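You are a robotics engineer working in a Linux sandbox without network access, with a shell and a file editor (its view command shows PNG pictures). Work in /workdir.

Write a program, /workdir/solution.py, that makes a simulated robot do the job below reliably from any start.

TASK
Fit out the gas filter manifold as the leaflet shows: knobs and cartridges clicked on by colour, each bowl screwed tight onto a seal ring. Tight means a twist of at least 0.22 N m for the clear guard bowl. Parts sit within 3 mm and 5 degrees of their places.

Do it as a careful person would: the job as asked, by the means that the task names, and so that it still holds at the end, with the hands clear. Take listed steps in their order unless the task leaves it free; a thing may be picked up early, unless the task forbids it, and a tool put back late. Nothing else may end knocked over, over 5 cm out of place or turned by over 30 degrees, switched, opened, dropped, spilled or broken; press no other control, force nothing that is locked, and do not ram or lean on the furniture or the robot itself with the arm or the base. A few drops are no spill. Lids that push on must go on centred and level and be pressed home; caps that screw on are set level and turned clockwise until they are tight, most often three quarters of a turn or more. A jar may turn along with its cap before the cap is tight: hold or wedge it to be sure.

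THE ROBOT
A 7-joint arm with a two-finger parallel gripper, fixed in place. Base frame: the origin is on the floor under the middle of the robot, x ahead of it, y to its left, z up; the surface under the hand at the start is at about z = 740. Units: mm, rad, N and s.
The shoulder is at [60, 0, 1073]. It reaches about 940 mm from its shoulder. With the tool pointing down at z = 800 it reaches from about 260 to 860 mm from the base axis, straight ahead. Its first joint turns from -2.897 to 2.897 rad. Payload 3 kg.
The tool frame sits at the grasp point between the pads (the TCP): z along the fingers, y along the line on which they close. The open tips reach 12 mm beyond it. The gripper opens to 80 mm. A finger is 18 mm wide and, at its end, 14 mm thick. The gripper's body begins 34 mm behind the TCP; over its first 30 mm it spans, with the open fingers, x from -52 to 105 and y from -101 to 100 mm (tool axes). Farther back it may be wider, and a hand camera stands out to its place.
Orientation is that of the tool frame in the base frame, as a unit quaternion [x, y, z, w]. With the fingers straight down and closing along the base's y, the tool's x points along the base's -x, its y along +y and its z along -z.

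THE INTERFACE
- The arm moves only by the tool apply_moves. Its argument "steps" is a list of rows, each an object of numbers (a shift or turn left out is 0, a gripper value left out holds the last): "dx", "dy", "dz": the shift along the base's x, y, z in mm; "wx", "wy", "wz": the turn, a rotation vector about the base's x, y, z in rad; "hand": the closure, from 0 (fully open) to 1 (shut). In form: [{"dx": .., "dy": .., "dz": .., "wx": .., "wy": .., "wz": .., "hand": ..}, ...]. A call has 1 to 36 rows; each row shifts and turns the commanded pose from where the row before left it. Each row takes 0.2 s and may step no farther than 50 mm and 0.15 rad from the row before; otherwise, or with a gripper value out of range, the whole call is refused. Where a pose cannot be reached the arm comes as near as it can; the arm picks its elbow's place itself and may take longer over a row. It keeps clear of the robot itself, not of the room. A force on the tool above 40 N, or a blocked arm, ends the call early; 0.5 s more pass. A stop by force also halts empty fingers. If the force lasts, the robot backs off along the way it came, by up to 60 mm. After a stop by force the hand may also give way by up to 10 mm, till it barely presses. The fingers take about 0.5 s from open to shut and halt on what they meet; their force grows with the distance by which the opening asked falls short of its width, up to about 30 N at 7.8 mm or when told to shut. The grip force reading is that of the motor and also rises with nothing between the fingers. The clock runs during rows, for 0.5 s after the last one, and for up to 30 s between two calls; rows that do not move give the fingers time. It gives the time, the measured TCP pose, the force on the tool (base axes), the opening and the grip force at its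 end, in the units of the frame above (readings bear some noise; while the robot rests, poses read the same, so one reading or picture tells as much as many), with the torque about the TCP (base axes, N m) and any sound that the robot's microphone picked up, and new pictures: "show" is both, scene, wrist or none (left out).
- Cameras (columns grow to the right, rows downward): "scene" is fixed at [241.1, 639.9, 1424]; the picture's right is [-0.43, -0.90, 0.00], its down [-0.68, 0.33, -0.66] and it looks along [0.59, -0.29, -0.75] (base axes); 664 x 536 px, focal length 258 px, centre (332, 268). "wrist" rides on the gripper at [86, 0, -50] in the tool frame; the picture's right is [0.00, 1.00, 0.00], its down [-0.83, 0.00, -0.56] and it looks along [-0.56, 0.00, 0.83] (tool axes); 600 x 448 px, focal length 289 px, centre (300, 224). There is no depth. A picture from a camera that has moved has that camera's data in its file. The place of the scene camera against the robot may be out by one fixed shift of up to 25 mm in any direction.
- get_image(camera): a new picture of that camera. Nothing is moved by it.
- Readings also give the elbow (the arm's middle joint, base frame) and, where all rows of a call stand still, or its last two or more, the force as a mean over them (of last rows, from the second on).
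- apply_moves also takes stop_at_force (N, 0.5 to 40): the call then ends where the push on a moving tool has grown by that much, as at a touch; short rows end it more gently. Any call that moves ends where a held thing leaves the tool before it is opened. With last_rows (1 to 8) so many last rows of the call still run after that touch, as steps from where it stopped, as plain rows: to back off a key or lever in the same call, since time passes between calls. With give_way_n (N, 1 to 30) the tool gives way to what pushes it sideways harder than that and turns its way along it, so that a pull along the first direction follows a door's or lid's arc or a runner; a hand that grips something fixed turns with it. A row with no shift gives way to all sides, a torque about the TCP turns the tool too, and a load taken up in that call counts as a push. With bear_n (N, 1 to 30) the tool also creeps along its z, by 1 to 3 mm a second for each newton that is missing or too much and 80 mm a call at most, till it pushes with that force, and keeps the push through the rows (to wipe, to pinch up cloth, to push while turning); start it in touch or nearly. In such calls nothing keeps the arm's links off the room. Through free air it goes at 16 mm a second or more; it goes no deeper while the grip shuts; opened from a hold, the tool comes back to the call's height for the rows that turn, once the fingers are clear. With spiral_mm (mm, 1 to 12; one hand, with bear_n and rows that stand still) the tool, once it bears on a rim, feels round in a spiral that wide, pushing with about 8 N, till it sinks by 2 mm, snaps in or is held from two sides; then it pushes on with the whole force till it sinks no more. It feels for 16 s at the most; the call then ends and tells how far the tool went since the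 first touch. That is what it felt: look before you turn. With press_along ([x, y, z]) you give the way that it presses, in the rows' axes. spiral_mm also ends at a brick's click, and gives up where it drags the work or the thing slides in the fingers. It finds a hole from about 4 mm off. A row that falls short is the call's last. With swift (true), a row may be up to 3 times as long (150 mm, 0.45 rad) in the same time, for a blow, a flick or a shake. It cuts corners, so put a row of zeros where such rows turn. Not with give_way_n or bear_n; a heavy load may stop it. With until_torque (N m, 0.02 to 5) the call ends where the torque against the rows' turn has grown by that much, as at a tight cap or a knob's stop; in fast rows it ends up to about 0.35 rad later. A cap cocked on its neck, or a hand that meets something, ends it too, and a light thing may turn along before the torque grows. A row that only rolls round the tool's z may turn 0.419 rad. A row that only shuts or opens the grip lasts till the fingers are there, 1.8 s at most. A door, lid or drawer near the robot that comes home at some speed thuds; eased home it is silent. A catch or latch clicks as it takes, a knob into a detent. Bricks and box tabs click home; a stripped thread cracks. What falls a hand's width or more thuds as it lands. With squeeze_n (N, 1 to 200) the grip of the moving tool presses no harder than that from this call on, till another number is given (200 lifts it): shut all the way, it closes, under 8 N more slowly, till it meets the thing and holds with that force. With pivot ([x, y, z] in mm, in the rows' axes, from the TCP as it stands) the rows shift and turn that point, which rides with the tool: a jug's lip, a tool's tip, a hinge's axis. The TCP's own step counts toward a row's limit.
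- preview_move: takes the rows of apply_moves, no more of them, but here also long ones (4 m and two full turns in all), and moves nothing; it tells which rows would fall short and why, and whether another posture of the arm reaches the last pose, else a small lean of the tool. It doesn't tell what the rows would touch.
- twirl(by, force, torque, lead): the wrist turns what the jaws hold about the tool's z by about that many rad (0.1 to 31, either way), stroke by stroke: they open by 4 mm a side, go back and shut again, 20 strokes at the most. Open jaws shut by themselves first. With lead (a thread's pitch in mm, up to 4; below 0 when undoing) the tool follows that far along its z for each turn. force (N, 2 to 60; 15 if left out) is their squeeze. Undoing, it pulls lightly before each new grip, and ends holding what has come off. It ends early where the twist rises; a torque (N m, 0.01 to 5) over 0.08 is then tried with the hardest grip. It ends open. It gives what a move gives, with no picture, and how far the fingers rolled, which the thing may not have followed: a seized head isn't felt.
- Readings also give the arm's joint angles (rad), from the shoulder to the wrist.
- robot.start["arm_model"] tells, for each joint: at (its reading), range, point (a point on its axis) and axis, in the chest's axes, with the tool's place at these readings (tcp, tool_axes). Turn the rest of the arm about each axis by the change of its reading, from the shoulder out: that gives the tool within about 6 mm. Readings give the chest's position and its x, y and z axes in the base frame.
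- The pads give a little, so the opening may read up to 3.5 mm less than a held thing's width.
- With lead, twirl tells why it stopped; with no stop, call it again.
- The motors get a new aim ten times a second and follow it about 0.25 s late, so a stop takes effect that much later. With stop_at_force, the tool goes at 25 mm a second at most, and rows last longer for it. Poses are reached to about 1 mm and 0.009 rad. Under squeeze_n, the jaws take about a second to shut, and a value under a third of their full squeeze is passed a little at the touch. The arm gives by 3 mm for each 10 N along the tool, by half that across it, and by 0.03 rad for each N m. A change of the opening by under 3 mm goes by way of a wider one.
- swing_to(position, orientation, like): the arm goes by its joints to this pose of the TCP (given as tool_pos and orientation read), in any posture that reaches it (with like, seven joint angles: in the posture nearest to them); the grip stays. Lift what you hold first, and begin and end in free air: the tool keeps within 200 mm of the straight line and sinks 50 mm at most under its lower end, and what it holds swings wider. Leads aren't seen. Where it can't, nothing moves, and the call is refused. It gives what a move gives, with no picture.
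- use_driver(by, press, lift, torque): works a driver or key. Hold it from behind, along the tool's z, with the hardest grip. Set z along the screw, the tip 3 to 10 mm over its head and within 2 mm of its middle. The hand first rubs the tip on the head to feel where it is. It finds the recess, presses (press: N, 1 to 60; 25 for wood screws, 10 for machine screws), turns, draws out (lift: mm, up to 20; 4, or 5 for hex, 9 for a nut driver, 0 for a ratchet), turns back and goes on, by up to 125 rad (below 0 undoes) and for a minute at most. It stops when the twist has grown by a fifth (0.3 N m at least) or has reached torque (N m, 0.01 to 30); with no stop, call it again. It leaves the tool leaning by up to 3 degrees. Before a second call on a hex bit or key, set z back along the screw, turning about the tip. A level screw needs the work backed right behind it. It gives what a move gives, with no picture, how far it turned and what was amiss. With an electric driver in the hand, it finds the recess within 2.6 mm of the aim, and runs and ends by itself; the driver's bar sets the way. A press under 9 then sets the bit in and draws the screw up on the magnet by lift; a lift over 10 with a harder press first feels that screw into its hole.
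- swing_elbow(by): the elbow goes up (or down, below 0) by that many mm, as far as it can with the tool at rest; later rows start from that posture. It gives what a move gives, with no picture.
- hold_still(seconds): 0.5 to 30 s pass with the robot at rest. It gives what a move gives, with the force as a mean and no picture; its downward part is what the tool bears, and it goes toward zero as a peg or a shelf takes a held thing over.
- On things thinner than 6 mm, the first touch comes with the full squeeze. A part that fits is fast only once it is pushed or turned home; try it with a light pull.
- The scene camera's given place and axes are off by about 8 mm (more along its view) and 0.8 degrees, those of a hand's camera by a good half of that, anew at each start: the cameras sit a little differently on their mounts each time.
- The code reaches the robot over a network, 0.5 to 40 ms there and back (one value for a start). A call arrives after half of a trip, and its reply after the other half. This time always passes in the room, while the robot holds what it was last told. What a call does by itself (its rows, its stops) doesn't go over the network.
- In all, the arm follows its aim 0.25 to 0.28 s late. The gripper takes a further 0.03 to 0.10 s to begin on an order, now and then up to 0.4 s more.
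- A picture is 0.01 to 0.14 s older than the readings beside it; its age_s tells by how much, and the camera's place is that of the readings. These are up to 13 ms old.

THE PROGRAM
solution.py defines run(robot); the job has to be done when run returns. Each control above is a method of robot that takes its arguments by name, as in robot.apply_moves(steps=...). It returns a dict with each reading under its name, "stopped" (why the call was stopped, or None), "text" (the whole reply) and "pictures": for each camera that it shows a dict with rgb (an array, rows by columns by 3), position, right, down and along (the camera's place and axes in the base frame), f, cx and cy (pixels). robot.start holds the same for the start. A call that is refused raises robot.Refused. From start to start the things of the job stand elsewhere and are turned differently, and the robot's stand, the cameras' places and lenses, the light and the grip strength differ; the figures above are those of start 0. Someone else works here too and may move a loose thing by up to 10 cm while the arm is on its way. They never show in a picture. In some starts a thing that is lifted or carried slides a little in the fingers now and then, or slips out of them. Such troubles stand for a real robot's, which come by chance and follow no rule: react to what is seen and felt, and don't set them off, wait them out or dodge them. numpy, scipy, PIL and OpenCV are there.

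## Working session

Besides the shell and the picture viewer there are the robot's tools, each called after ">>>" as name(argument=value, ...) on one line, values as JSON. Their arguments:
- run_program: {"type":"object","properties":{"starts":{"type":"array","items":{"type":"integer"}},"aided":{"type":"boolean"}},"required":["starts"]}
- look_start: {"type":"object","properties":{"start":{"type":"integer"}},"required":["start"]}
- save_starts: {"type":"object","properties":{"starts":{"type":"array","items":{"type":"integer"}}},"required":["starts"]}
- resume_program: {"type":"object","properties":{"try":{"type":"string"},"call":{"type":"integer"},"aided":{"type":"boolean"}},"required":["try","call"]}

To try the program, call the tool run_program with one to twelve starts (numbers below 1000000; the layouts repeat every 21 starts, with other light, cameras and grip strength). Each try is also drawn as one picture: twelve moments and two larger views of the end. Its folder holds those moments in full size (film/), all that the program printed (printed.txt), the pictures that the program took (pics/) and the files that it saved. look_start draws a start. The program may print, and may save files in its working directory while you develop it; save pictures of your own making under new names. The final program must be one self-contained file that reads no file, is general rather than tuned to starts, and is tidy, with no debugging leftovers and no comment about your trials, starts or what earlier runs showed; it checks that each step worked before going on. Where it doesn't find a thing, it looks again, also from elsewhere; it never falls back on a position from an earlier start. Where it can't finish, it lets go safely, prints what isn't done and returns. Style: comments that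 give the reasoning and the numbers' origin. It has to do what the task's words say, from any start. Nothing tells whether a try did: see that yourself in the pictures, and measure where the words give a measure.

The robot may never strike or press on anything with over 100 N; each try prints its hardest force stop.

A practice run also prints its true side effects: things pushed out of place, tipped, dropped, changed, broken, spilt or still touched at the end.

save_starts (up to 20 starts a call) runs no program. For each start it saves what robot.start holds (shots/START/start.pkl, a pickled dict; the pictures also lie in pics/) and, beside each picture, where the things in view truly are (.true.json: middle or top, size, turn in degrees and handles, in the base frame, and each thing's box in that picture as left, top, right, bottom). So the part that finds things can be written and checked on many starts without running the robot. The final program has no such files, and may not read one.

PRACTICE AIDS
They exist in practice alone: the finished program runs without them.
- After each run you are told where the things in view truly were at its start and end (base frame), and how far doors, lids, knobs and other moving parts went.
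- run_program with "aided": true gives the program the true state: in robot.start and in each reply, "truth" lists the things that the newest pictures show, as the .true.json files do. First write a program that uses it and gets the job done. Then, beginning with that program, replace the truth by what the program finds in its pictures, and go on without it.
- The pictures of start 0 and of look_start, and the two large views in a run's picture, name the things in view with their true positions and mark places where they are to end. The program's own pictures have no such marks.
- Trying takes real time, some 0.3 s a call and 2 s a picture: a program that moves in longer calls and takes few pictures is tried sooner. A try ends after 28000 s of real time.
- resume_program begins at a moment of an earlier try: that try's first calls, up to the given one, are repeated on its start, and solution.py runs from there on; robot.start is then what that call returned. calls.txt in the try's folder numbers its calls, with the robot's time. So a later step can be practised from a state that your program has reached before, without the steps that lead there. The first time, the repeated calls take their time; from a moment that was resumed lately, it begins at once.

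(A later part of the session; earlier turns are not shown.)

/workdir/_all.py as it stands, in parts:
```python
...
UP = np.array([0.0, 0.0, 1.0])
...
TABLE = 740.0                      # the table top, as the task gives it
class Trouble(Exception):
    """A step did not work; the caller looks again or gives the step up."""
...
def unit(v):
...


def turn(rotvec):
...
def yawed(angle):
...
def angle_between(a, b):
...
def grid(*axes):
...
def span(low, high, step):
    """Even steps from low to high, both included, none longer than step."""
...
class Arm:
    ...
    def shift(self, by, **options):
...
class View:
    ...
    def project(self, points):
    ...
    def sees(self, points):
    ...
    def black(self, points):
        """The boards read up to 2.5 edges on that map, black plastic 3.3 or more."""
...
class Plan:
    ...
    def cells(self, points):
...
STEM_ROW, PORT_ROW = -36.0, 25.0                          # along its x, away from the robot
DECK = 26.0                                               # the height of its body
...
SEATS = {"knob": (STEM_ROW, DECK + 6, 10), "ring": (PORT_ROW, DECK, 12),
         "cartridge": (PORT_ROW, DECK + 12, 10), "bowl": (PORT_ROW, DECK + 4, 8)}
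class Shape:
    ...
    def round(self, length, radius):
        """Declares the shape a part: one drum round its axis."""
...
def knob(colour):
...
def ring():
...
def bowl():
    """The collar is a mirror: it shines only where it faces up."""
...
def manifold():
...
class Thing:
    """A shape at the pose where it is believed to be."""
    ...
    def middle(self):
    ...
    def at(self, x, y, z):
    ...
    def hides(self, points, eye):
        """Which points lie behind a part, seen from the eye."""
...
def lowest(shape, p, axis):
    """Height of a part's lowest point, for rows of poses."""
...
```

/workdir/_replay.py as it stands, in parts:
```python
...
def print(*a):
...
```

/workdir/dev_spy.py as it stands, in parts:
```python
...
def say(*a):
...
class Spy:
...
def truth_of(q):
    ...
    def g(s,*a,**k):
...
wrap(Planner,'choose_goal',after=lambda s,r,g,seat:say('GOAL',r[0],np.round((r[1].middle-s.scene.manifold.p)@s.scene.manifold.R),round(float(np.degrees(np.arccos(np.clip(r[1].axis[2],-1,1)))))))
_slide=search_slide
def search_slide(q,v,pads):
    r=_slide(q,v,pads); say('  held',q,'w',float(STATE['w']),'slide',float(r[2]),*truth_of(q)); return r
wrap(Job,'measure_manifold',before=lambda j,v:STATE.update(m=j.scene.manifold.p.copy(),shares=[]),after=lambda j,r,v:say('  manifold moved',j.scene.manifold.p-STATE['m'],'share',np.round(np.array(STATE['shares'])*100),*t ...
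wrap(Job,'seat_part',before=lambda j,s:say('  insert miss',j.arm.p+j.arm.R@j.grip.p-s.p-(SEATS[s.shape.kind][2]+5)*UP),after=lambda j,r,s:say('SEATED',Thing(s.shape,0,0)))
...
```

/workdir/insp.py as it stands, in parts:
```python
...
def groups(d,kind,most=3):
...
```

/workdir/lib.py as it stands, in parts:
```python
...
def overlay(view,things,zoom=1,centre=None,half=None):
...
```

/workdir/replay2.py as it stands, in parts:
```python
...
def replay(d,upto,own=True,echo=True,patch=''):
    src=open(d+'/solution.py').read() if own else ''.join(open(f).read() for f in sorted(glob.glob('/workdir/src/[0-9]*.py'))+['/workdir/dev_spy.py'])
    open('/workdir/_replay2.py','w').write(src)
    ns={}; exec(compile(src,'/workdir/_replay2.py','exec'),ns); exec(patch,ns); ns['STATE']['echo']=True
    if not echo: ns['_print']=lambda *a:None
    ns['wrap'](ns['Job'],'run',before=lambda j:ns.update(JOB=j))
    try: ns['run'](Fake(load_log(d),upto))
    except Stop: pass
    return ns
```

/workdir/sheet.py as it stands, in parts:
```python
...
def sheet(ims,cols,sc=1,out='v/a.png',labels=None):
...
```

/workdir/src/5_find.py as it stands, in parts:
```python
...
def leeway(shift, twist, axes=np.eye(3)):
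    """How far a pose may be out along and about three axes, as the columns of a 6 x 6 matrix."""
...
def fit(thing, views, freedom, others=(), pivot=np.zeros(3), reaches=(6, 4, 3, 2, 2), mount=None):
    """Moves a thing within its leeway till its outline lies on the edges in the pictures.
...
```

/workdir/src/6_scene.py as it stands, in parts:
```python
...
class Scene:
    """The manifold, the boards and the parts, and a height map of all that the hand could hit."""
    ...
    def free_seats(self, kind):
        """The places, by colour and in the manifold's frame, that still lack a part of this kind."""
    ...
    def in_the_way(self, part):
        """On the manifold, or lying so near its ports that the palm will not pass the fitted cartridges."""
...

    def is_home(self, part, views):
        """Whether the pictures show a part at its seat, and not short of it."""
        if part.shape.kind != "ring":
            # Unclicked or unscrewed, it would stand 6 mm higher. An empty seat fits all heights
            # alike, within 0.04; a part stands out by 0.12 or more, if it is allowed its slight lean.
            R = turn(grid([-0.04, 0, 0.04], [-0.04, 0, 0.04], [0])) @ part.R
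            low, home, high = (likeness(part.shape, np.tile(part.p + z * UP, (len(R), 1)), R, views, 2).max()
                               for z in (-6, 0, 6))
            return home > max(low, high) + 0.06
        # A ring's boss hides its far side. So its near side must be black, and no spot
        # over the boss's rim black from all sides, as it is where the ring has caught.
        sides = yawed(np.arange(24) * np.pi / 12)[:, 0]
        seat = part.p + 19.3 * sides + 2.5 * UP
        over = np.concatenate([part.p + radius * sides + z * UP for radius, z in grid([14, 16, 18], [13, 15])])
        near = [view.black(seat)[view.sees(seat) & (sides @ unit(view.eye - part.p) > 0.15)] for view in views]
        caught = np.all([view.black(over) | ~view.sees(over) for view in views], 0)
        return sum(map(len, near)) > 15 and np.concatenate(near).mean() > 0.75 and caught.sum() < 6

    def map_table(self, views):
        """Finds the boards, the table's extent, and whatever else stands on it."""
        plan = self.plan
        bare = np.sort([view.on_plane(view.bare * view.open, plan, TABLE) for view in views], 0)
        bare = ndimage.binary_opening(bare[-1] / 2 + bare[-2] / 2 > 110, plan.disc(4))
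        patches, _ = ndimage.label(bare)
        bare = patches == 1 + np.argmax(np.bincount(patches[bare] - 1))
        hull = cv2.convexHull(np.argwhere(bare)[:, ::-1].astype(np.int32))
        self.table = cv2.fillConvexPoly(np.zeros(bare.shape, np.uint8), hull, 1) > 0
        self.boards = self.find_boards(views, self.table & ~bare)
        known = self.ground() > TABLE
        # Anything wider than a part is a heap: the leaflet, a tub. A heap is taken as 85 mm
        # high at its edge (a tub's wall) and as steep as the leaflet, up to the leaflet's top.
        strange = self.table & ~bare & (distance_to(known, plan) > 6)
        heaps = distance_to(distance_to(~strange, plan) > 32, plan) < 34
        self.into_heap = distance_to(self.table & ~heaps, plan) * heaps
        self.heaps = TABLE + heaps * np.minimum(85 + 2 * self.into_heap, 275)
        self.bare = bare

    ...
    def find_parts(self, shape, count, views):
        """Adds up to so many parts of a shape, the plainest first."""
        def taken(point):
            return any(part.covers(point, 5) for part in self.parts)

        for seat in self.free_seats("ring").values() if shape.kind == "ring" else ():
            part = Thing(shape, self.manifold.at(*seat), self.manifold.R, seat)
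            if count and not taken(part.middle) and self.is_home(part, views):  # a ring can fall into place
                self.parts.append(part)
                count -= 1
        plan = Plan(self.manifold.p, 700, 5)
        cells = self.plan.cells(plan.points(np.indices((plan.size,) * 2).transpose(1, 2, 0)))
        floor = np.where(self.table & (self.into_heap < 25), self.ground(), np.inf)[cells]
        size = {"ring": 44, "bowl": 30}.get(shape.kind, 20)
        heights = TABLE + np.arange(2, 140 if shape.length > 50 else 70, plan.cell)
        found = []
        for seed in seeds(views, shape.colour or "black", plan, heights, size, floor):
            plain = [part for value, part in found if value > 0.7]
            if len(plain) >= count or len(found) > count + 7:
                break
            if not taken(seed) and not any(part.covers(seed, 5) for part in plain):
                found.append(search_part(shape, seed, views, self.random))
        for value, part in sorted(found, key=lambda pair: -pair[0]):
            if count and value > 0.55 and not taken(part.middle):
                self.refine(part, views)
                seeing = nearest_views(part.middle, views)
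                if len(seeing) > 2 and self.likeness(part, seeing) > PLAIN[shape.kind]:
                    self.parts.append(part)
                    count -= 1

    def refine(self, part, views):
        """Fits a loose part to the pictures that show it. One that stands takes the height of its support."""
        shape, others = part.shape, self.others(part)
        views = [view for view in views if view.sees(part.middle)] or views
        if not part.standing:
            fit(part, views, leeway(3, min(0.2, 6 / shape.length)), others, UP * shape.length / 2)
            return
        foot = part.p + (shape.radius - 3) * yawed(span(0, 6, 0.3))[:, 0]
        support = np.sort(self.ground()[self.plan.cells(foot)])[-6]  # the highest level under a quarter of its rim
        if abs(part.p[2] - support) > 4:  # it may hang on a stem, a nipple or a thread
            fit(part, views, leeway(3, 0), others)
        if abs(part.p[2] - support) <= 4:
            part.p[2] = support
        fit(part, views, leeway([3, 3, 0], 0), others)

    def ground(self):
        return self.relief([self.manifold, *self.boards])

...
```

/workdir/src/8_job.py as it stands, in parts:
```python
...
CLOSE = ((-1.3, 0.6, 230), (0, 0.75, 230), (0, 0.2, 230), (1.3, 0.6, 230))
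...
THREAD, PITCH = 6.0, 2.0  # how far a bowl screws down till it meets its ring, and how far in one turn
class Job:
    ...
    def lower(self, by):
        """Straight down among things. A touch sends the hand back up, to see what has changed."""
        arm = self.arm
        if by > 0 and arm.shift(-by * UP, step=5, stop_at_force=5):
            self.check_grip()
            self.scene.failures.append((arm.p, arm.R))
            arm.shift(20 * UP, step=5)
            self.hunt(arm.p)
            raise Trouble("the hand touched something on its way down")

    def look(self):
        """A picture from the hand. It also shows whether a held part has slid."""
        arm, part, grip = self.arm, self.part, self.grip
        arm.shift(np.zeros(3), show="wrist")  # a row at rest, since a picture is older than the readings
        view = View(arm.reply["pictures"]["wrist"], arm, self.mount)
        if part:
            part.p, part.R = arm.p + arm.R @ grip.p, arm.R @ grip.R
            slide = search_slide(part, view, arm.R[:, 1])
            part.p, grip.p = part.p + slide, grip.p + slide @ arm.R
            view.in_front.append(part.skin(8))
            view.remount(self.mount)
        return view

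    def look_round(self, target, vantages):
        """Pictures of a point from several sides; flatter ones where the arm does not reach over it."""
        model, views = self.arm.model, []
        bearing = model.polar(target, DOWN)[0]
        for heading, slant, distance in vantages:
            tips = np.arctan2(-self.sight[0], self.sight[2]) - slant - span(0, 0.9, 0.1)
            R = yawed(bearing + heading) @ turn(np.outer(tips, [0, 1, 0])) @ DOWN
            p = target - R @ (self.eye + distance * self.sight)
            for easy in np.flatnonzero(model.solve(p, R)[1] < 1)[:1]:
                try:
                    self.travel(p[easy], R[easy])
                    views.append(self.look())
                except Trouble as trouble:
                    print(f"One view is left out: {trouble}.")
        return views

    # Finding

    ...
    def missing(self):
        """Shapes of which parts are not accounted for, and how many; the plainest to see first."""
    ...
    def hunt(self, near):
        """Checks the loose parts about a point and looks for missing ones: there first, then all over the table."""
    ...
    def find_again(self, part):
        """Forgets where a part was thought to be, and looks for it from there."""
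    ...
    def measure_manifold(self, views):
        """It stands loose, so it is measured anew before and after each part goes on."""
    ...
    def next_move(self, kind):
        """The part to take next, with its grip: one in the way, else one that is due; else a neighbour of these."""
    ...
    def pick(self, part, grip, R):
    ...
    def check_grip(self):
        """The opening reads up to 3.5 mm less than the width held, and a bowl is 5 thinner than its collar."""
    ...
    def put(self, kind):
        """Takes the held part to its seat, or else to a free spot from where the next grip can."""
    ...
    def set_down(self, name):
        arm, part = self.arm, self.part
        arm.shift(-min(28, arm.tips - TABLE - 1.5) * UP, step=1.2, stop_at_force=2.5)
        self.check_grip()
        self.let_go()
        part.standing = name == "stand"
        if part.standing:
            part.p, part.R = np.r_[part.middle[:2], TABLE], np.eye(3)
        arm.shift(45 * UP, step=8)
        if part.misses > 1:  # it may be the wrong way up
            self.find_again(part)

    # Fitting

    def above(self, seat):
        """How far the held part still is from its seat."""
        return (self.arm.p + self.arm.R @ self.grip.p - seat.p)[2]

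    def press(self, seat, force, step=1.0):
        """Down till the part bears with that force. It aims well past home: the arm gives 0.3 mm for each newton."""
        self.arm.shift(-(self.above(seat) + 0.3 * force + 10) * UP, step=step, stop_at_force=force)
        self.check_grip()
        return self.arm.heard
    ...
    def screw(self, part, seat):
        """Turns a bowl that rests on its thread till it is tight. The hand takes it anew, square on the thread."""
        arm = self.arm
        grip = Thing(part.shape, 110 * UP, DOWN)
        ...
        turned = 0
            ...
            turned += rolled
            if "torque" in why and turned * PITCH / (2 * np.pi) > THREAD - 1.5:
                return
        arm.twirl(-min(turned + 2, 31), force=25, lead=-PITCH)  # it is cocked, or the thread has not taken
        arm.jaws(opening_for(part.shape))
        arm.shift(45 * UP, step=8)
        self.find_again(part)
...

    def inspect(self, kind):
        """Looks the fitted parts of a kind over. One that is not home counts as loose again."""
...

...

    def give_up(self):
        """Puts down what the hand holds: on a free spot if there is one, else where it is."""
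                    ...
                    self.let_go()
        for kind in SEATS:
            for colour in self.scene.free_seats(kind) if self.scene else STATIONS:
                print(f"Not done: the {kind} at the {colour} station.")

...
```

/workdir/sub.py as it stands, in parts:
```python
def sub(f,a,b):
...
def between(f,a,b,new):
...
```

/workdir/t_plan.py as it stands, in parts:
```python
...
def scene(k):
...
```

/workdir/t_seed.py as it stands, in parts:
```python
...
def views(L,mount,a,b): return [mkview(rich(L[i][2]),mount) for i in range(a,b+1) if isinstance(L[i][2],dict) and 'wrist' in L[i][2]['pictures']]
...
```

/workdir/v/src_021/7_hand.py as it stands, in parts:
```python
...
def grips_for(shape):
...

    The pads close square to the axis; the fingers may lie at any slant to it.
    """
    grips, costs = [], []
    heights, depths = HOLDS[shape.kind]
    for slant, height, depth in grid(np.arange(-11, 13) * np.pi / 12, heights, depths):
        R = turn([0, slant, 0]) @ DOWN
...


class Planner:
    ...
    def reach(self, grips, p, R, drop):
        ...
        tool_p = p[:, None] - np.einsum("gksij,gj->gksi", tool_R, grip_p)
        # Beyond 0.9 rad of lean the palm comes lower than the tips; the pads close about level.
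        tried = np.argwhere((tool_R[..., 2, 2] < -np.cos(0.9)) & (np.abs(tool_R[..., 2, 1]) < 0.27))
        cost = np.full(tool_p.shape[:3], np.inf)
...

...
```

```bash
cd /workdir && cp -r src v/src_022b && python3 - <<'EOF'
from sub import *
J='src/8_job.py'; S='src/6_scene.py'; H='src/7_hand.py'
# 1. in-hand check
sub(J,'''        """A picture from the hand. It also shows whether a held part has slid."""''','''        """A picture from the hand. It also shows whether a held part has shifted."""''')
sub(J,'''            part.p, part.R = arm.p + arm.R @ grip.p, arm.R @ grip.R
            slide = search_slide(part, view, arm.R[:, 1])
            part.p, grip.p = part.p + slide, grip.p + slide @ arm.R
''','''            if search_hold(grip, arm, view):
                part.standing = False  # such a hold is too unsure for a seat: the part is stood up and taken anew
            part.p, part.R = arm.p + arm.R @ grip.p, arm.R @ grip.R
''')
sub(J,'''            views.append(self.look())
            if goal is seat:
                self.measure_manifold(views)
''','''            views.append(self.look())
            if (goal is seat and not part.standing) or angle_between(part.axis, goal.axis) > 0.1:
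                raise Trouble(f"the {part} has gone askew in the fingers")
            if goal is seat:
                self.measure_manifold(views)
''')
# 2. hoop seeds
sub(S,'''{"ring": 44, "bowl": 30}''','''{"ring": 39, "bowl": 30}''')
sub(S,'''plan, heights, size, floor):''','''plan, heights, size, floor, hollow=shape.kind == "ring"):''')
sub('dev_spy.py','''_slide=search_slide
def search_slide(q,v,pads):
    r=_slide(q,v,pads); say('  held',q,'w',float(STATE['w']),'slide',float(r[2]),*truth_of(q)); return r
''','''_hold=search_hold
def search_hold(g,arm,v):
    m0,a0=g.middle,g.axis; r=_hold(g,arm,v); q=Thing(g.shape,arm.p+arm.R@g.p,arm.R@g.R)
    say('  held',q,'w',float(STATE['w']),'slide',float((arm.R@(g.middle-m0))[2]),*(['ASKEW',arm.R@(g.middle-m0),round(float(np.degrees(angle_between(a0,g.axis))))] if r else []),*truth_of(q)); return r
''')
EOF
cat t_insp4.py; for d in runs/0{16,17,18,19,20,21,22}_*; do echo -n "$(basename $d):$(ls $d/pics 2>/dev/null | grep -c png) "; done; sed -n 190,228p runs/022_start106/notes.txt
```

```text
from insp import *
mk={'knob':knob,'cartridge':cartridge,'bowl':lambda c:bowl()}
for d in sorted(glob.glob('runs/021_*')):
    res=[]
    for kind in mk:
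        n,V,M,T=list(groups(d,kind,9))[-1]; S=Scene(M,None)
        for dz in (0,-6,-4):  # a seat believed lower stands for a part that sits too high
            res.append(''.join('Y' if S.is_home(Thing(mk[kind](c),M.at(SEATS[kind][0],y,SEATS[kind][1]+dz),M.R),V) else '-' for c,y in STATIONS.items()))
    print(d,res)
016_start2:11 017_start2:9 018_start0:110 018_start14:81 018_start16:86 018_start19:165 018_start3:185 018_start5:165 018_start8:108 018_start9:129 019_start43:182 019_start44:247 019_start46:177 019_start48:147 019_start49:273 019_start53:252 019_start54:279 019_start55:264 019_start57:215 019_start59:314 019_start60:344 019_start62:144 020_start43:138 020_start46:220 020_start48:101 020_start55:97 020_start57:130 021_start43:82 021_start44:84 021_start46:130 021_start49:90 021_start53:124 021_start54:132 021_start59:99 021_start60:90 022_start105:114 022_start106:196 022_start107:80 022_start108:163 022_start109:135 022_start110:111 022_start111:97 022_start112:93 022_start113:193 022_start114:97 022_start115:153 022_start116:113 [ 364    728] PICK bowl [73.0, 255.0, 59.0] slant 0 [0.0, 0.0, 110.0] R740 out0.0 sd0.0 roll0.1
[ 369    735]   like bowl 0.79
[ 372    740]   like bowl 0.89
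[ 375    746]  gripped w 40.30 grip [0.1, -0.0, 109.7]
[ 375    746] GOAL seat [25.0, -0.0, 89.0] 0
[ 378    756]   held bowl w 39.50 slide -0.00
[ 378    756]   manifold moved [-1.2, -0.6, 0.0] share [95.0, 97.0]
[ 381    762]   held bowl w 39.40 slide -0.00
[ 381    762]   manifold moved [0.1, 0.1, 0.0] share [93.0, 93.0]
[ 382    764] stop apply_moves stopped in row 4: the force on the tool changed by as much as was aske [1.5, 1.1, 0.5] z 899.00
[ 382    764]   insert miss [1.2, 0.7, 6.3]
[ 383    766] stop apply_moves stopped in row 5: the force on the tool changed by as much as was aske [0.2, 1.6, 0.2] z 897.70
[ 383    766]   above 18.00 tips 115.35
[ 383    766] FEEL
[ 385    785] PRINT Trying again: the bowl did not go onto its seat.
[ 385    785] GOAL seat [25.0, 0.0, 89.0] 0
[ 389    792]   held bowl w 39.50 slide -10.50
[ 389    792]   manifold moved [0.0, 0.5, 0.0] share [93.0, 93.0]
[ 392    798]   held bowl w 39.50 slide -0.00
[ 392    798]   manifold moved [-0.1, -0.0, 0.0] share [89.0, 89.0]
[ 398    804]   insert miss [-0.4, 0.5, 0.3]
[ 399    806] stop apply_moves stopped in row 8: the force on the tool changed by as much as was aske [0.3, -0.3, -0.4] z 897.90
[ 399    806]   above 7.70 tips 115.47
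[ 399    806] FEEL
[ 408    837] heard pop
[ 408    837] stop twirl it has come off its thread and is still held [-0.1, -1.5, 1.8] z 886.60
[ 408    837] twirl 2.44 2 [588.2, 208.5, 886.6] [-0.1, 0.0, -0.05]
[ 409    868] stop twirl the grip shut on nothing [-0.8, -0.6, -0.7] z 883.80
[ 409    868] twirl 0.72 1 [584.4, 207.3, 883.8] [0.01, -0.03, -0.02]
[ 410    870] stop twirl the jaws are shut, and hold nothing [-0.4, -0.3, -0.4] z 883.80
[ 410    870] twirl 0.00 0 [584.4, 207.3, 883.8] [0.0, 0.01, 0.0]
[ 411    872] stop twirl the jaws are shut, and hold nothing [0.7, -0.2, 0.2] z 883.80
[ 411    872] twirl 0.00 0 [584.4, 207.3, 883.8] [0.01, 0.0, 0.03]
[ 412    874] stop twirl the jaws are shut, and hold nothing [0.1, -0.8, -0.1] z 883.80
[ 412    874] twirl 0.00 0 [584.4, 207.3, 883.8] [-0.02, -0.03, 0.02]
[ 414    876] HUNT [25.0, 0.0, 95.0] ['bowl']
[ 439    912]   like bowl 0.71
[ 439    912]  found bowl [65.0, -35.0, 44.0] False missing 0
[ 439    912] PRINT Trying again: the bowl did not come tight on its ring.
```

```bash
cd /workdir && OMP_NUM_THREADS=1 python3 t_108.py
```

```text
[408.41 211.96 763.15] [ 0.02  1.   -0.03] [409.4  271.42 761.22] 736.802725503956
[[408.75 270.51 740.  ]
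 [410.75 200.51 740.  ]
 [408.75 130.51 740.  ]]
-105 [-57.96   0.    -9.53] 2.54 inf
-105 [-28.98   0.    -5.76] 2.5 inf
-105 [-28.98   0.    -1.76] 2.34 inf
60 [93.53  0.   56.  ] 0.34 inf
60 [93.53  0.   60.  ] 0.34 inf
75 [104.32   0.    29.95] 0.14 inf
75 [104.32   0.    33.95] 0.14 inf
75 [57.96  0.   17.53] 0.14 inf
75 [57.96  0.   21.53] 0.14 inf
75 [28.98  0.    9.76] 0.23 inf
75 [28.98  0.   13.76] 0.14 inf
90 [108.   0.   2.] 0.31 inf
90 [108.   0.   6.] 0.3 inf
90 [60.  0.  2.] 0.43 inf
90 [60.  0.  6.] 0.41 inf
90 [30.  0.  2.] 0.66 inf
90 [30.  0.  6.] 0.65 inf
105 [57.96  0.   -9.53] 1.39 inf
105 [28.98  0.   -5.76] 1.72 inf
105 [28.98  0.   -1.76] 1.71 inf
predicted [408.75 211.01 762.5 ] [0. 1. 0.]
  next 45 [76.37  0.   78.37] 1.55
  next 45 [76.37  0.   82.37] 1.47
[[ inf  inf 1.81 1.47 1.48 2.4   inf  inf  inf  inf  inf  inf]
 [ inf  inf  inf 1.47 1.51 3.41  inf  inf  inf  inf  inf  inf]
 [ inf  inf  inf  inf 2.06  inf  inf  inf  inf 3.09  inf  inf]]
----
real -60 [-93.53   0.    56.  ] lean 31.9 sunk 7.6 strain [inf] [inf] wrist [-26.06] [ 1.69  0.83 -0.81  2.12  0.33  0.9   1.96]
real -60 [-93.53   0.    60.  ] lean 31.9 sunk 4.2 strain [inf] [inf] wrist [-29.45] [ 1.7   0.83 -0.81  2.12  0.32  0.91  1.96]
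real -45 [-76.37   0.    78.37] lean 46.9 sunk 40.2 strain [inf] [inf] wrist [-9.2] [ 1.76  1.04 -0.88  1.94  0.29  1.19  1.96]
real -45 [-76.37   0.    82.37] lean 46.9 sunk 37.5 strain [inf] [inf] wrist [-11.93] [ 1.76  1.03 -0.88  1.93  0.29  1.2   1.96]
real 45 [76.37  0.   78.37] lean 46.9 sunk 3.9 strain [0.] [0.] wrist [-9.12] [ 1.    0.71 -0.09  1.93 -0.42  1.23 -0.35]
real 45 [76.37  0.   82.37] lean 46.9 sunk 1.2 strain [0.] [0.] wrist [-11.86] [ 1.    0.71 -0.09  1.92 -0.42  1.24 -0.36]
real 60 [93.53  0.   56.  ] lean 31.9 sunk -5.9 strain [0.] [0.] wrist [-26.02] [ 0.94  0.58 -0.09  2.12 -0.38  0.92 -0.4 ]
real 60 [93.53  0.   60.  ] lean 31.9 sunk -9.3 strain [0.] [0.] wrist [-29.42] [ 0.94  0.58 -0.09  2.12 -0.38  0.93 -0.4 ]
pred -60 [-93.53   0.    56.  ] lean 30.0 sunk -8.8 strain [inf] [inf] wrist [-30.61] [ 1.69  0.79 -0.8   2.16  0.31  0.86  1.96]
pred -60 [-93.53   0.    60.  ] lean 30.0 sunk -12.3 strain [inf] [inf] wrist [-34.07] [ 1.69  0.79 -0.8   2.16  0.31  0.87  1.96]
pred -45 [-76.37   0.    78.37] lean 45.0 sunk 23.5 strain [inf] [inf] wrist [-14.42] [ 1.77  1.   -0.88  1.98  0.29  1.14  1.96]
pred -45 [-76.37   0.    82.37] lean 45.0 sunk 20.6 strain [inf] [inf] wrist [-17.25] [ 1.77  1.   -0.88  1.97  0.28  1.15  1.96]
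pred 45 [76.37  0.   78.37] lean 45.0 sunk -1.2 strain [0.] [0.] wrist [-14.36] [ 0.99  0.68 -0.09  1.97 -0.43  1.19 -0.36]
pred 45 [76.37  0.   82.37] lean 45.0 sunk -4.0 strain [0.] [0.] wrist [-17.18] [ 0.99  0.68 -0.09  1.96 -0.43  1.2  -0.36]
pred 60 [93.53  0.   56.  ] lean 30.0 sunk -8.8 strain [0.] [0.] wrist [-30.58] [ 0.93  0.56 -0.09  2.15 -0.38  0.87 -0.41]
pred 60 [93.53  0.   60.  ] lean 30.0 sunk -12.3 strain [0.] [0.] wrist [-34.04] [ 0.93  0.55 -0.09  2.15 -0.38  0.88 -0.41]
```

```bash
cd /workdir && python3 - <<'EOF'
from sub import *
J='src/8_job.py'; S='src/6_scene.py'; H='src/7_hand.py'
# 3. more slants
sub(H,'''    The pads close square to the axis; the fingers may lie at any slant to it.
''','''    The pads close square to the axis; the fingers may lie at any slant to it. The steps are finer
    about 50 degrees: those slants alone both lift a lying part off the table and stand it up.
''')
sub(H,'''grid(np.arange(-11, 13) * np.pi / 12, heights, depths)''','''grid(np.radians([*range(-165, 181, 15), -52.5, 52.5]), heights, depths)''')
sub(H,'''        # Beyond 0.9 rad of lean the palm comes lower than the tips; the pads close about level.
        tried = np.argwhere((tool_R[..., 2, 2] < -np.cos(0.9)) &''','''        # At 1 rad of lean the palm has come lower than the tips; the pads close about level.
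        tried = np.argwhere((tool_R[..., 2, 2] < -np.cos(1.0)) &''')
between(S,'''        if not part.standing:
            fit(part, views, leeway(3, min''','''    def ground(self):''','''        if part.standing:
            foot = part.p + (shape.radius - 3) * yawed(span(0, 6, 0.3))[:, 0]
            support = np.sort(self.ground()[self.plan.cells(foot)])[-6]  # the highest level under a quarter of its rim
            if abs(part.p[2] - support) > 4:
                fit(part, views, leeway(3, 0), others)
            if abs(part.p[2] - support) <= 4:
                part.p[2] = support
            else:  # on the manifold it may hang on a stem, a nipple or a thread; elsewhere it leans on something
                part.standing = self.in_the_way(part)
        if part.standing:
            fit(part, views, leeway([3, 3, 0], 0), others)
        else:
            fit(part, views, leeway(3, min(0.2, 6 / shape.length)), others, UP * shape.length / 2)
            part.p[2] += max(TABLE - 1.5 - lowest(shape, part.p, part.axis), 0)  # a bowl's cap is 1.5 thinner

''')
sub(J,'''        part.standing = name == "stand"
        if part.standing:
            part.p, part.R = np.r_[part.middle[:2], TABLE], np.eye(3)
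''','''        part.standing = name == "stand"
        if part.standing:
            part.p, part.R = np.r_[part.middle[:2], TABLE], np.eye(3)
        else:  # should it have to be laid down once more, then in another way
            self.scene.failures.append((arm.p, arm.R))
''')
EOF
OMP_NUM_THREADS=1 python3 t_108.py | sed -n 1,36p; grep -n "PICK\|held\|PRINT\|found\|SEATED" runs/022_start114/notes.txt | head -30;  grep -n "PICK\|held\|PRINT\|found\|SEATED" runs/022_start115/notes.txt | head -30
```

```text
[408.41 211.96 763.15] [ 0.02  1.   -0.03] [409.4  271.42 761.22] 736.802725503956
[[408.75 270.51 740.  ]
 [410.75 200.51 740.  ]
 [408.75 130.51 740.  ]]
-105 [-57.96   0.    -9.53] 2.54 inf
-105 [-28.98   0.    -5.76] 2.5 inf
-105 [-28.98   0.    -1.76] 2.34 inf
60 [93.53  0.   56.  ] 0.34 inf
60 [93.53  0.   60.  ] 0.34 inf
75 [104.32   0.    29.95] 0.14 inf
75 [104.32   0.    33.95] 0.14 inf
75 [57.96  0.   17.53] 0.14 inf
75 [57.96  0.   21.53] 0.14 inf
75 [28.98  0.    9.76] 0.23 inf
75 [28.98  0.   13.76] 0.14 inf
90 [108.   0.   2.] 0.31 inf
90 [108.   0.   6.] 0.3 inf
90 [60.  0.  2.] 0.43 inf
90 [60.  0.  6.] 0.41 inf
90 [30.  0.  2.] 0.66 inf
90 [30.  0.  6.] 0.65 inf
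105 [57.96  0.   -9.53] 1.39 inf
105 [28.98  0.   -5.76] 1.72 inf
105 [28.98  0.   -1.76] 1.71 inf
53 [85.68  0.   67.75] 0.49 1.05
53 [85.68  0.   71.75] 0.49 1.05
predicted [408.75 211.01 762.5 ] [0. 1. 0.]
  next 45 [76.37  0.   78.37] 1.55
  next 45 [76.37  0.   82.37] 1.47
  next 53 [85.68  0.   67.75] 1.5
  next 53 [85.68  0.   71.75] 1.5
[[ inf  inf 1.48 1.47 1.48 2.35 4.44  inf  inf  inf 3.42  inf]
 [ inf  inf 2.42 1.47 1.51 3.18  inf  inf  inf 3.51  inf  inf]
 [ inf  inf 2.59 2.43 2.06 4.43  inf  inf  inf 3.09 3.23  inf]]
----
real -60 [-93.53   0.    56.  ] lean 31.9 sunk 7.6 strain [inf] [inf] wrist [-26.06] [ 1.69  0.83 -0.81  2.12  0.33  0.9   1.96]
16:[  45     52] PICK blue knob [-120.0, -332.0, 18.0] slant 0 [0.0, 0.0, 15.0] R446 out0.0 sd0.0 roll0.0
22:[  58    112]   held blue knob w 23.80 slide 0.00
24:[  60    114]   held blue knob w 23.80 slide 0.00
31:[  66    125] stop apply_moves stopped in row 1: it sank and bears again, or is held from two sides;  [0.8, -0.3, -0.3] z 786.90
32:[  68    128] SEATED blue knob
33:[  68    128] PICK green knob [-38.0, -446.0, 8.0] slant -30 [-6.0, 0.0, 19.4] R562 out0.0 sd0.5 roll-1.7
40:[  85    163]   held green knob w 23.40 slide 0.00
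42:[  87    165]   held green knob w 23.40 slide 2.50
48:[  94    177] SEATED green knob
53:[ 104    189]  found orange knob [-136.0, -235.0, 13.0] True missing 0
54:[ 104    189] PICK orange knob [-136.0, -235.0, 13.0] slant 0 [0.0, 0.0, 21.0] R414 out0.0 sd0.0 roll0.1
60:[ 118    218]   held orange knob w 23.50 slide 4.00
62:[ 120    221]   held orange knob w 23.50 slide -0.00
68:[ 128    234] stop apply_moves stopped in row 1: it sank and bears again, or is held from two sides;  [-0.7, 0.6, 0.9] z 794.40
71:[ 130    237] PRINT Trying again: the orange knob did not go onto its seat.
73:[ 133    242]   held orange knob w 23.70 slide -0.00
75:[ 135    244]   held orange knob w 23.70 slide -0.00
81:[ 139    253] stop apply_moves stopped in row 1: it sank and bears again, or is held from two sides;  [0.3, 1.3, 0.1] z 793.70
84:[ 141    257] PRINT Trying again: the orange knob did not go onto its seat.
86:[ 144    264]   held orange knob w 23.70 slide -0.00
87:[ 146    266]   held orange knob w 23.70 slide -0.00
93:[ 165    290]  found orange knob [-152.0, 89.0, 8.0] True missing 0
94:[ 165    290] PICK orange knob [-152.0, 89.0, 8.0] slant 0 [0.0, 0.0, 15.0] R498 out0.0 sd0.0 roll-0.1
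100:[ 181    321]   held orange knob w 23.50 slide -0.00
102:[ 183    324]   held orange knob w 23.50 slide -0.00
108:[ 188    334] SEATED orange knob
113:[ 201    349] PICK ring [-79.0, 245.0, 20.0] slant -15 [-0.5, 0.0, 13.6] R654 out0.1 sd-0.3 roll1.8
120:[ 219    384]   held ring w 41.90 slide -0.00
122:[ 221    386]   held ring w 41.90 slide -0.00
127:[ 231    403] SEATED ring
21:[  63    104]  found bowl [83.0, 174.0, 21.0] False missing 0
22:[  63    104] PICK bowl [74.0, 274.0, 60.0] slant 30 [54.0, 0.0, 95.5] R857 out0.5 sd0.0 roll0.0
28:[  82    144]   held bowl w 40.80 slide 0.00
29:[  84    146]   held bowl w 40.80 slide 0.00
31:[  87    152] PICK orange knob [-95.0, -266.0, 18.0] slant 15 [2.2, 0.0, 14.7] R579 out0.2 sd-0.1 roll-0.6
39:[ 108    193]   held orange knob w 23.90 slide 0.00
41:[ 111    196]   held orange knob w 23.90 slide 0.00
47:[ 116    207] SEATED orange knob
48:[ 116    207] PICK bowl [83.0, 175.0, 21.0] slant -105 [-58.0, 0.0, -9.5] R820 out0.1 sd-0.2 roll2.2
53:[ 132    245]   held bowl w 39.10 slide -0.00
54:[ 134    247]   held bowl w 39.10 slide -0.00
56:[ 137    253] PICK blue knob [-112.0, -355.0, 13.0] slant 0 [0.0, 0.0, 21.0] R587 out0.0 sd0.0 roll0.1
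63:[ 155    288]   held blue knob w 23.60 slide 0.00
65:[ 158    292]   held blue knob w 23.60 slide 0.00
71:[ 166    307] stop apply_moves stopped in row 1: it sank and bears again, or is held from two sides;  [-0.9, -0.3, 0.9] z 798.30
74:[ 168    311] PRINT Trying again: the blue knob did not go onto its seat.
76:[ 171    315]   held blue knob w 23.90 slide -0.00
78:[ 173    318]   held blue knob w 23.90 slide 0.00
84:[ 177    326] stop apply_moves stopped in row 1: it sank and bears again, or is held from two sides;  [0.3, 0.4, 1.9] z 798.00
87:[ 179    330] PRINT Trying again: the blue knob did not go onto its seat.
89:[ 182    340]   held blue knob w 23.90 slide 0.00
90:[ 184    342]   held blue knob w 23.90 slide -0.00
99:[ 206    369]  found blue knob [-173.0, 98.0, 8.0] True missing 0
100:[ 206    369] PICK blue knob [-173.0, 98.0, 8.0] slant -15 [-3.1, 0.0, 18.1] R557 out-0.2 sd-0.1 roll0.6
106:[ 220    397]   held blue knob w 23.80 slide -0.00
108:[ 222    400]   held blue knob w 23.80 slide -0.00
114:[ 226    409] SEATED blue knob
115:[ 226    409] PICK green knob [-84.0, -423.0, 18.0] slant 0 [0.0, 0.0, 15.0] R638 out0.0 sd0.0 roll0.4
121:[ 242    440]   held green knob w 23.70 slide 2.50
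123:[ 244    443]   held green knob w 23.70 slide -0.00
```

```bash
cd /workdir && cat runs/0{18,19,20,21,22}_*/notes.txt | grep "stop twirl" | sed 's/^\[[^]]*\] //; s/\[.*//' | sort | uniq -c; grep -h "twirl" runs/022_start107/notes.txt; cat insp.py; cat runs/0{18,19,20,21,22}_*/notes.txt | grep PRINT | sed 's/^\[[^]]*\] //; s/(.*//; s/green\|orange\|blue/X/' | sort | uniq -c | sort -rn
```

```text
      1 stop twirl it has come off its thread and is still held 
      1 stop twirl the grip shut on nothing 
      3 stop twirl the jaws are shut, and hold nothing 
     86 stop twirl the twist at the wrist rose to the torque asked for 
[ 357    673] twirl 12.01 6 [585.2, 72.0, 881.7] [-0.01, 0.0, 0.02]
[ 358    711] stop twirl the twist at the wrist rose to the torque asked for [0.1, 0.6, 0.9] z 880.00
[ 358    711] twirl 6.81 5 [584.7, 72.0, 880.0] [0.03, -0.04, 0.02]
[ 387    810] twirl 12.01 6 [584.9, 159.4, 882.9] [0.0, 0.0, -0.04]
[ 388    848] stop twirl the twist at the wrist rose to the torque asked for [-0.8, 0.2, -0.5] z 881.10
[ 388    848] twirl 6.68 5 [585.4, 159.3, 881.1] [-0.03, 0.01, -0.01]
[ 419    942] twirl 12.01 5 [585.7, 247.8, 882.0] [0.03, -0.03, 0.02]
[ 420    987] stop twirl the twist at the wrist rose to the torque asked for [0.1, 0.6, -0.5] z 880.60
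[ 420    987] twirl 6.68 5 [585.8, 247.3, 880.6] [0.04, 0.01, 0.04]
# dev: the picture groups of each inspection in a run, with the manifold fitted to them
from lib import *
from replay import rich,load_log
import re
def groups(d,kind,most=3):
    notes=open(d+'/notes.txt').read().splitlines(); L=load_log(d)
    m=re.search(r'mount (\[.*?\]) (\[.*?\])',next(l for l in notes if 'SURVEY' in l)); mount=np.r_[eval(m[1]),np.array(eval(m[2]))/1000]
    pics=[(i,r) for i,(_,k,r) in enumerate(L) if isinstance(r,dict) and 'wrist' in r['pictures']]
    for n,c in sorted({(int(l[1:5]),int(l.split('INSPECT')[1].split()[1])) for l in notes if 'INSPECT '+kind in l})[:most]:
        g=[r for i,r in pics if i<=n][-c:]; V=[mkview(rich(r),mount) for r in g]
        T=list({t['name']+str(np.round(np.array(t['centre'])/8)):t for r in g for t in r['truth']}.values())
        t=next(t for t in T if t['name']=='filter manifold')
        M=Thing(manifold(),np.r_[t['centre'][:2],TABLE],yawed(np.radians(t['yaw']+90)))
        K=[Thing(knob(c),M.at(STEM_ROW,y,DECK+6),M.R) for c,y in STATIONS.items()]
        fit(M,V,leeway([3,3,0],[0,0,.02]),K,reaches=(3,2,2,2))
        yield n,V,M,T
if __name__=='__main__':
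    ims=[];lab=[]
    for s in sys.argv[1:]:
        n,V,M,T=next(groups('runs/019_start'+s,'ring'))
        for y in (-88,0,88):
            q=Thing(ring(),M.at(25,y,DECK),M.R)
            for v in V: ims.append(overlay(v,[q],3,q.middle,42)); lab.append((s,y))
    sheet(ims,4,1,labels=lab)
     72 PRINT The ring does not sit right.
     59 PRINT Trying again: a ring is not to be found.
     50 PRINT Trying again: the ring is not in the fingers.
     49 PRINT Not done: the bowl at the X station.
     45 PRINT Not done: the cartridge at the X station.
     31 PRINT Not done: the ring at the X station.
     30 PRINT Trying again: no ring can be gripped.
     27 PRINT Done: all knobs, rings, cartridges and bowls are fitted.
     21 PRINT Trying again: the hand touched something on its way down.
     20 PRINT Trying again: the ring did not go onto its seat.
     20 PRINT Trying again: a knob is not to be found.
     16 PRINT Trying again: the arm was stopped on its way 
     15 PRINT Trying again: no knob can be gripped.
     12 PRINT Giving up: the tries at the rings are used up.
      8 PRINT Trying again: the ring is caught.
      6 PRINT Trying again: the ring does not sit right.
      6 PRINT Trying again: the bowl is not in the fingers.
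      6 PRINT Trying again: the X knob did not go onto its seat.
      4 PRINT Trying again: the X knob was not where it had been.
      4 PRINT Trying again: the X knob is the other way round.
      3 PRINT Trying again: the ring was not where it had been.
      3 PRINT Trying again: the X cartridge is not in the fingers.
      3 PRINT Not done: the knob at the X station.
      3 PRINT Giving up: the tries at the knobs are used up.
      3 PRINT Giving up: the tries at the bowls are used up.
      2 PRINT Trying again: the manifold was not where it had been.
      2 PRINT Trying again: the X knob is not in the fingers.
      1 PRINT Trying again: the bowl did not go onto its seat.
      1 PRINT Trying again: the bowl did not come tight on its ring.
      1 PRINT One view is left out: the arm cannot get there 
```

```bash
cd /workdir && python3 - <<'EOF'
from sub import *
J='src/8_job.py'; S='src/6_scene.py'; H='src/7_hand.py'
sub(J,'''            self.check_grip()
            self.scene.failures.append((arm.p, arm.R))
            arm.shift(20 * UP, step=5)
''','''            self.check_grip()
            self.scene.failures.append((arm.p, arm.R))
            if self.part:
                self.part.misses += 1
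            arm.shift(20 * UP, step=5)
''')
sub(J,'''            if "torque" in why and turned * PITCH / (2 * np.pi) > THREAD - 1.5:
                return
''','''            if "torque" in why and turned * PITCH / (2 * np.pi) > THREAD - 1.5:
                return
            if why and "torque" not in why:
                break
''')
between(J,'''    def inspect(self, kind):''','''    def give_up(self):''','''    def inspect(self):
        """Looks over the uppermost part on each stem and port. One that is not home counts as loose again."""
        scene = self.scene
        fitted = [part for kind in SEATS for part in scene.parts if part.seat and part.shape.kind == kind]
        if not fitted:
            return
        views = self.look_round(scene.manifold.at(0, 0, 60), CLOSE)
        if len(views) < 3:
            raise Trouble("the manifold cannot be seen from all sides")
        self.measure_manifold(views)
        for part in {part.seat[:2]: part for part in fitted}.values():
            if not scene.is_home(part, views):
                self.find_again(part)
                raise Trouble(f"the {part} does not sit right")

    # The whole

    def fit_all(self, kinds):
        """Takes up parts and puts them down till every seat of these kinds is filled, the earlier kinds first."""
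        self.hunts_left, upset = 3, False
        for _ in range(24):  # a part may take three moves, and its neighbours some more
            try:
                self.check_grip()
                due = [kind for kind in kinds if self.scene.free_seats(kind)]
                if not self.part and (upset or not due):  # a mishap may have undone what was fitted
                    self.inspect()
                    upset = False
                    if not due:
                        return
                if not self.part:
                    if self.missing() and self.hunts_left:
                        self.hunt(self.scene.manifold.p)
                    move = self.next_move(due[0])
                    if not move:
                        continue
                    self.pick(*move)
                self.put(due[0] if due else None)
            except (Trouble, self.robot.Refused) as trouble:
                print(f"Trying again: {trouble}.")
                upset = True
        raise Trouble(f"the tries at the {kinds[-1]}s are used up")

''')
sub(J,'''            for kind in SEATS:
                self.fit_all(kind)
''','''            for step in range(len(SEATS)):
                self.fit_all(list(SEATS)[:step + 1])
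''')
between(S,'''    def is_home(self, part, views):''','''    def map_table(self''','''    def is_home(self, part, views):
        """Whether the pictures show a part at its seat, and not short of it."""
        others = [other for other in self.others(part) if not other.seat or other.seat[:2] != part.seat[:2]]
        if part.shape.kind != "ring":
            # Unclicked or unscrewed, it would stand 6 mm higher. An empty seat fits all heights
            # alike, within 0.04; a part stands out by 0.12 or more, if it is allowed its slight lean.
            R = turn(grid([0, -0.04, 0.04], [0, -0.04, 0.04], [0])) @ part.R
            low, home, high = (likeness(part.shape, np.tile(part.p + z * UP, (len(R), 1)), R, views, 2, others).max()
                               for z in (-6, 0, 6))
            return home > max(low, high) + 0.06
        # A ring's boss hides its far side. So its near side must be black, and no spot
        # over the boss's rim black from all sides, as it is where the ring has caught.
        sides = yawed(np.arange(24) * np.pi / 12)[:, 0]
        seat = part.p + 19.3 * sides + 2.5 * UP
        over = np.concatenate([part.p + radius * sides + z * UP for radius, z in grid([14, 16, 18], [13, 15])])
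        near = []
        for view in views:
            hidden = np.any([other.hides(seat, view.eye) for other in others], 0)
            near += list(view.black(seat)[view.sees(seat) & ~hidden & (sides @ unit(view.eye - part.p) > 0.15)])
        caught = np.all([view.black(over) | ~view.sees(over) for view in views], 0)
        return len(near) > 15 and np.mean(near) > 0.75 and caught.sum() < 6

''')
EOF
cat > t_insp5.py <<'EOF'
from insp import *
mk={'knob':knob,'cartridge':cartridge,'bowl':lambda c:bowl(),'ring':lambda c:ring()}
_l=likeness; H=[]
def likeness(*a):
    r=_l(*a); H.append(r.max()); return r
import lib; lib.likeness=likeness
for d in sorted(glob.glob('runs/021_*')+glob.glob('runs/020_*')+glob.glob('runs/018_*'))[int(sys.argv[1])::2]:
    res=[]
    for i,kind in enumerate(SEATS):
        try: n,V,M,T=list(groups(d,kind,9))[-1]
        except Exception: res.append('/'); continue
        S=Scene(M,None)
        for k in list(SEATS)[:i+1]:
            for c,s in S.free_seats(k).items(): S.parts.append(Thing(mk[k](c),M.at(*s),M.R,s))
        out=''
        for q in {q.seat[:2]:q for q in S.parts}.values():
            H.clear(); r=S.is_home(q,V); out+=(f'{100*(H[1]-max(H[0],H[2])):3.0f}' if H else '  Y' if r else '  -')
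        res.append(f'{len(V)}:'+out)
    print(d[5:],' | '.join(res))
EOF
export OMP_NUM_THREADS=1; python3 t_insp5.py 0 > v/o0.txt & python3 t_insp5.py 1 > v/o1.txt; wait; cat v/o0.txt v/o1.txt
```

```text
018_start0 / | / | / | /
018_start16 / | / | / | /
018_start3 / | / | / | /
018_start8 / | / | / | /
020_start43 / | / | / | /
020_start48 4: 23 22 22 | 4: 24 21 22  Y  Y  Y | 4: 23 24 21 21 32 25 | 4: 24 23 22 20 22 26
020_start57 4: 27 27 29 | 4: 28 27 28  Y  Y  Y | 4: 28 29 29 22 30 30 | 4: 29 28 29 23 25 21
021_start44 4: 25 28 21 | 4: 27 26 23  Y  Y  Y | 4: 23 25 20 21 27 19 | 4: 25 26 21 20 24 27
021_start49 4: 24 24 23 | 4: 24 26 24  Y  Y  Y | 4: 22 26 22 22 31 21 | 4: 23 26 22 24 24 26
021_start54 4: 24 12 27 | 4: 24  9 29  Y  Y  Y | 4: 25 19 26 21 25 22 | 4: 25 25 24 16 21 23
021_start60 4: 24 26 18 | 4: 24 28 20  Y  Y  Y | 4: 24 26 19 16 27 13 | 4: 22 24 18 19 24 24
018_start14 / | / | / | /
018_start19 / | / | / | /
018_start5 / | / | / | /
018_start9 / | / | / | /
020_start46 4: 26 28 28 | 4: 28 28 30  Y  Y  Y | 4: 26 31 29 22 29 30 | /
020_start55 4: 23 24 23 | 4: 24 26 24  Y  Y  Y | 4: 22 25 23 19 32 16 | 4: 23 24 24 22 26 25
021_start43 4: 25 28 20 | 4: 25 27 20  Y  Y  Y | 4: 25 27 16 19 29 25 | 4: 26 26 23 22 21 20
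021_start46 4: 27 28 31 | 4: 28 28 31  Y  Y  Y | 4: 26 28 32 23 28 31 | 4: 26 27 29 24 22 23
021_start53 4: 26 26 21 | 4: 25 28 21  Y  Y  Y | 4: 24 26 21 23 29 24 | 4: 27 28 23 23 25 27
021_start59 4: 23 24 23 | 4: 23 26 23  Y  Y  Y | 4: 25 26 23 15 29 18 | 4: 24 26 21 19 20 21
```

```bash
cd /workdir && cat > t_x.py <<'EOF'
from insp import *
n,V,M,T=list(groups('runs/021_start54','ring',9))[-1]
q=Thing(knob('orange'),M.at(STEM_ROW,0,DECK+6),M.R)
print([ (t['name'],t['centre'],t['tilt']) for t in T if 'knob' in t['name']],q.middle)
for dz in (-6,-3,0,3,6):
    print(dz,[round(float(likeness(q.shape,(q.p+dz*UP)[None],q.R[None],[v],2)[0]),2) for v in V])
ims=[overlay(v,[q],5,q.middle,30) for v in V]
for v in V:
    c=v.project(q.middle).astype(int); m=v.maps[1][c[1]-30:c[1]+30,c[0]-30:c[0]+30][::-1,::-1]
    ims.append(cv2.resize(np.dstack([np.uint8(np.clip(m*4.,0,255))]*3),None,fx=5,fy=5,interpolation=cv2.INTER_NEAREST))
sheet(ims,4,1)
EOF
python3 t_x.py
```

```text
[('blue valve knob', [230.0, 581.0, 781.0], 0), ('orange valve knob', [292.0, 519.0, 781.0], 0), ('green valve knob', [355.0, 456.0, 781.0], 0)] [291.82 519.01 780.5 ]
-6 [0.24, 0.21, 0.16, 0.31]
-3 [0.31, 0.38, 0.16, 0.37]
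0 [0.31, 0.43, 0.16, 0.39]
3 [0.32, 0.42, 0.17, 0.32]
6 [0.13, 0.15, 0.21, 0.11]
```

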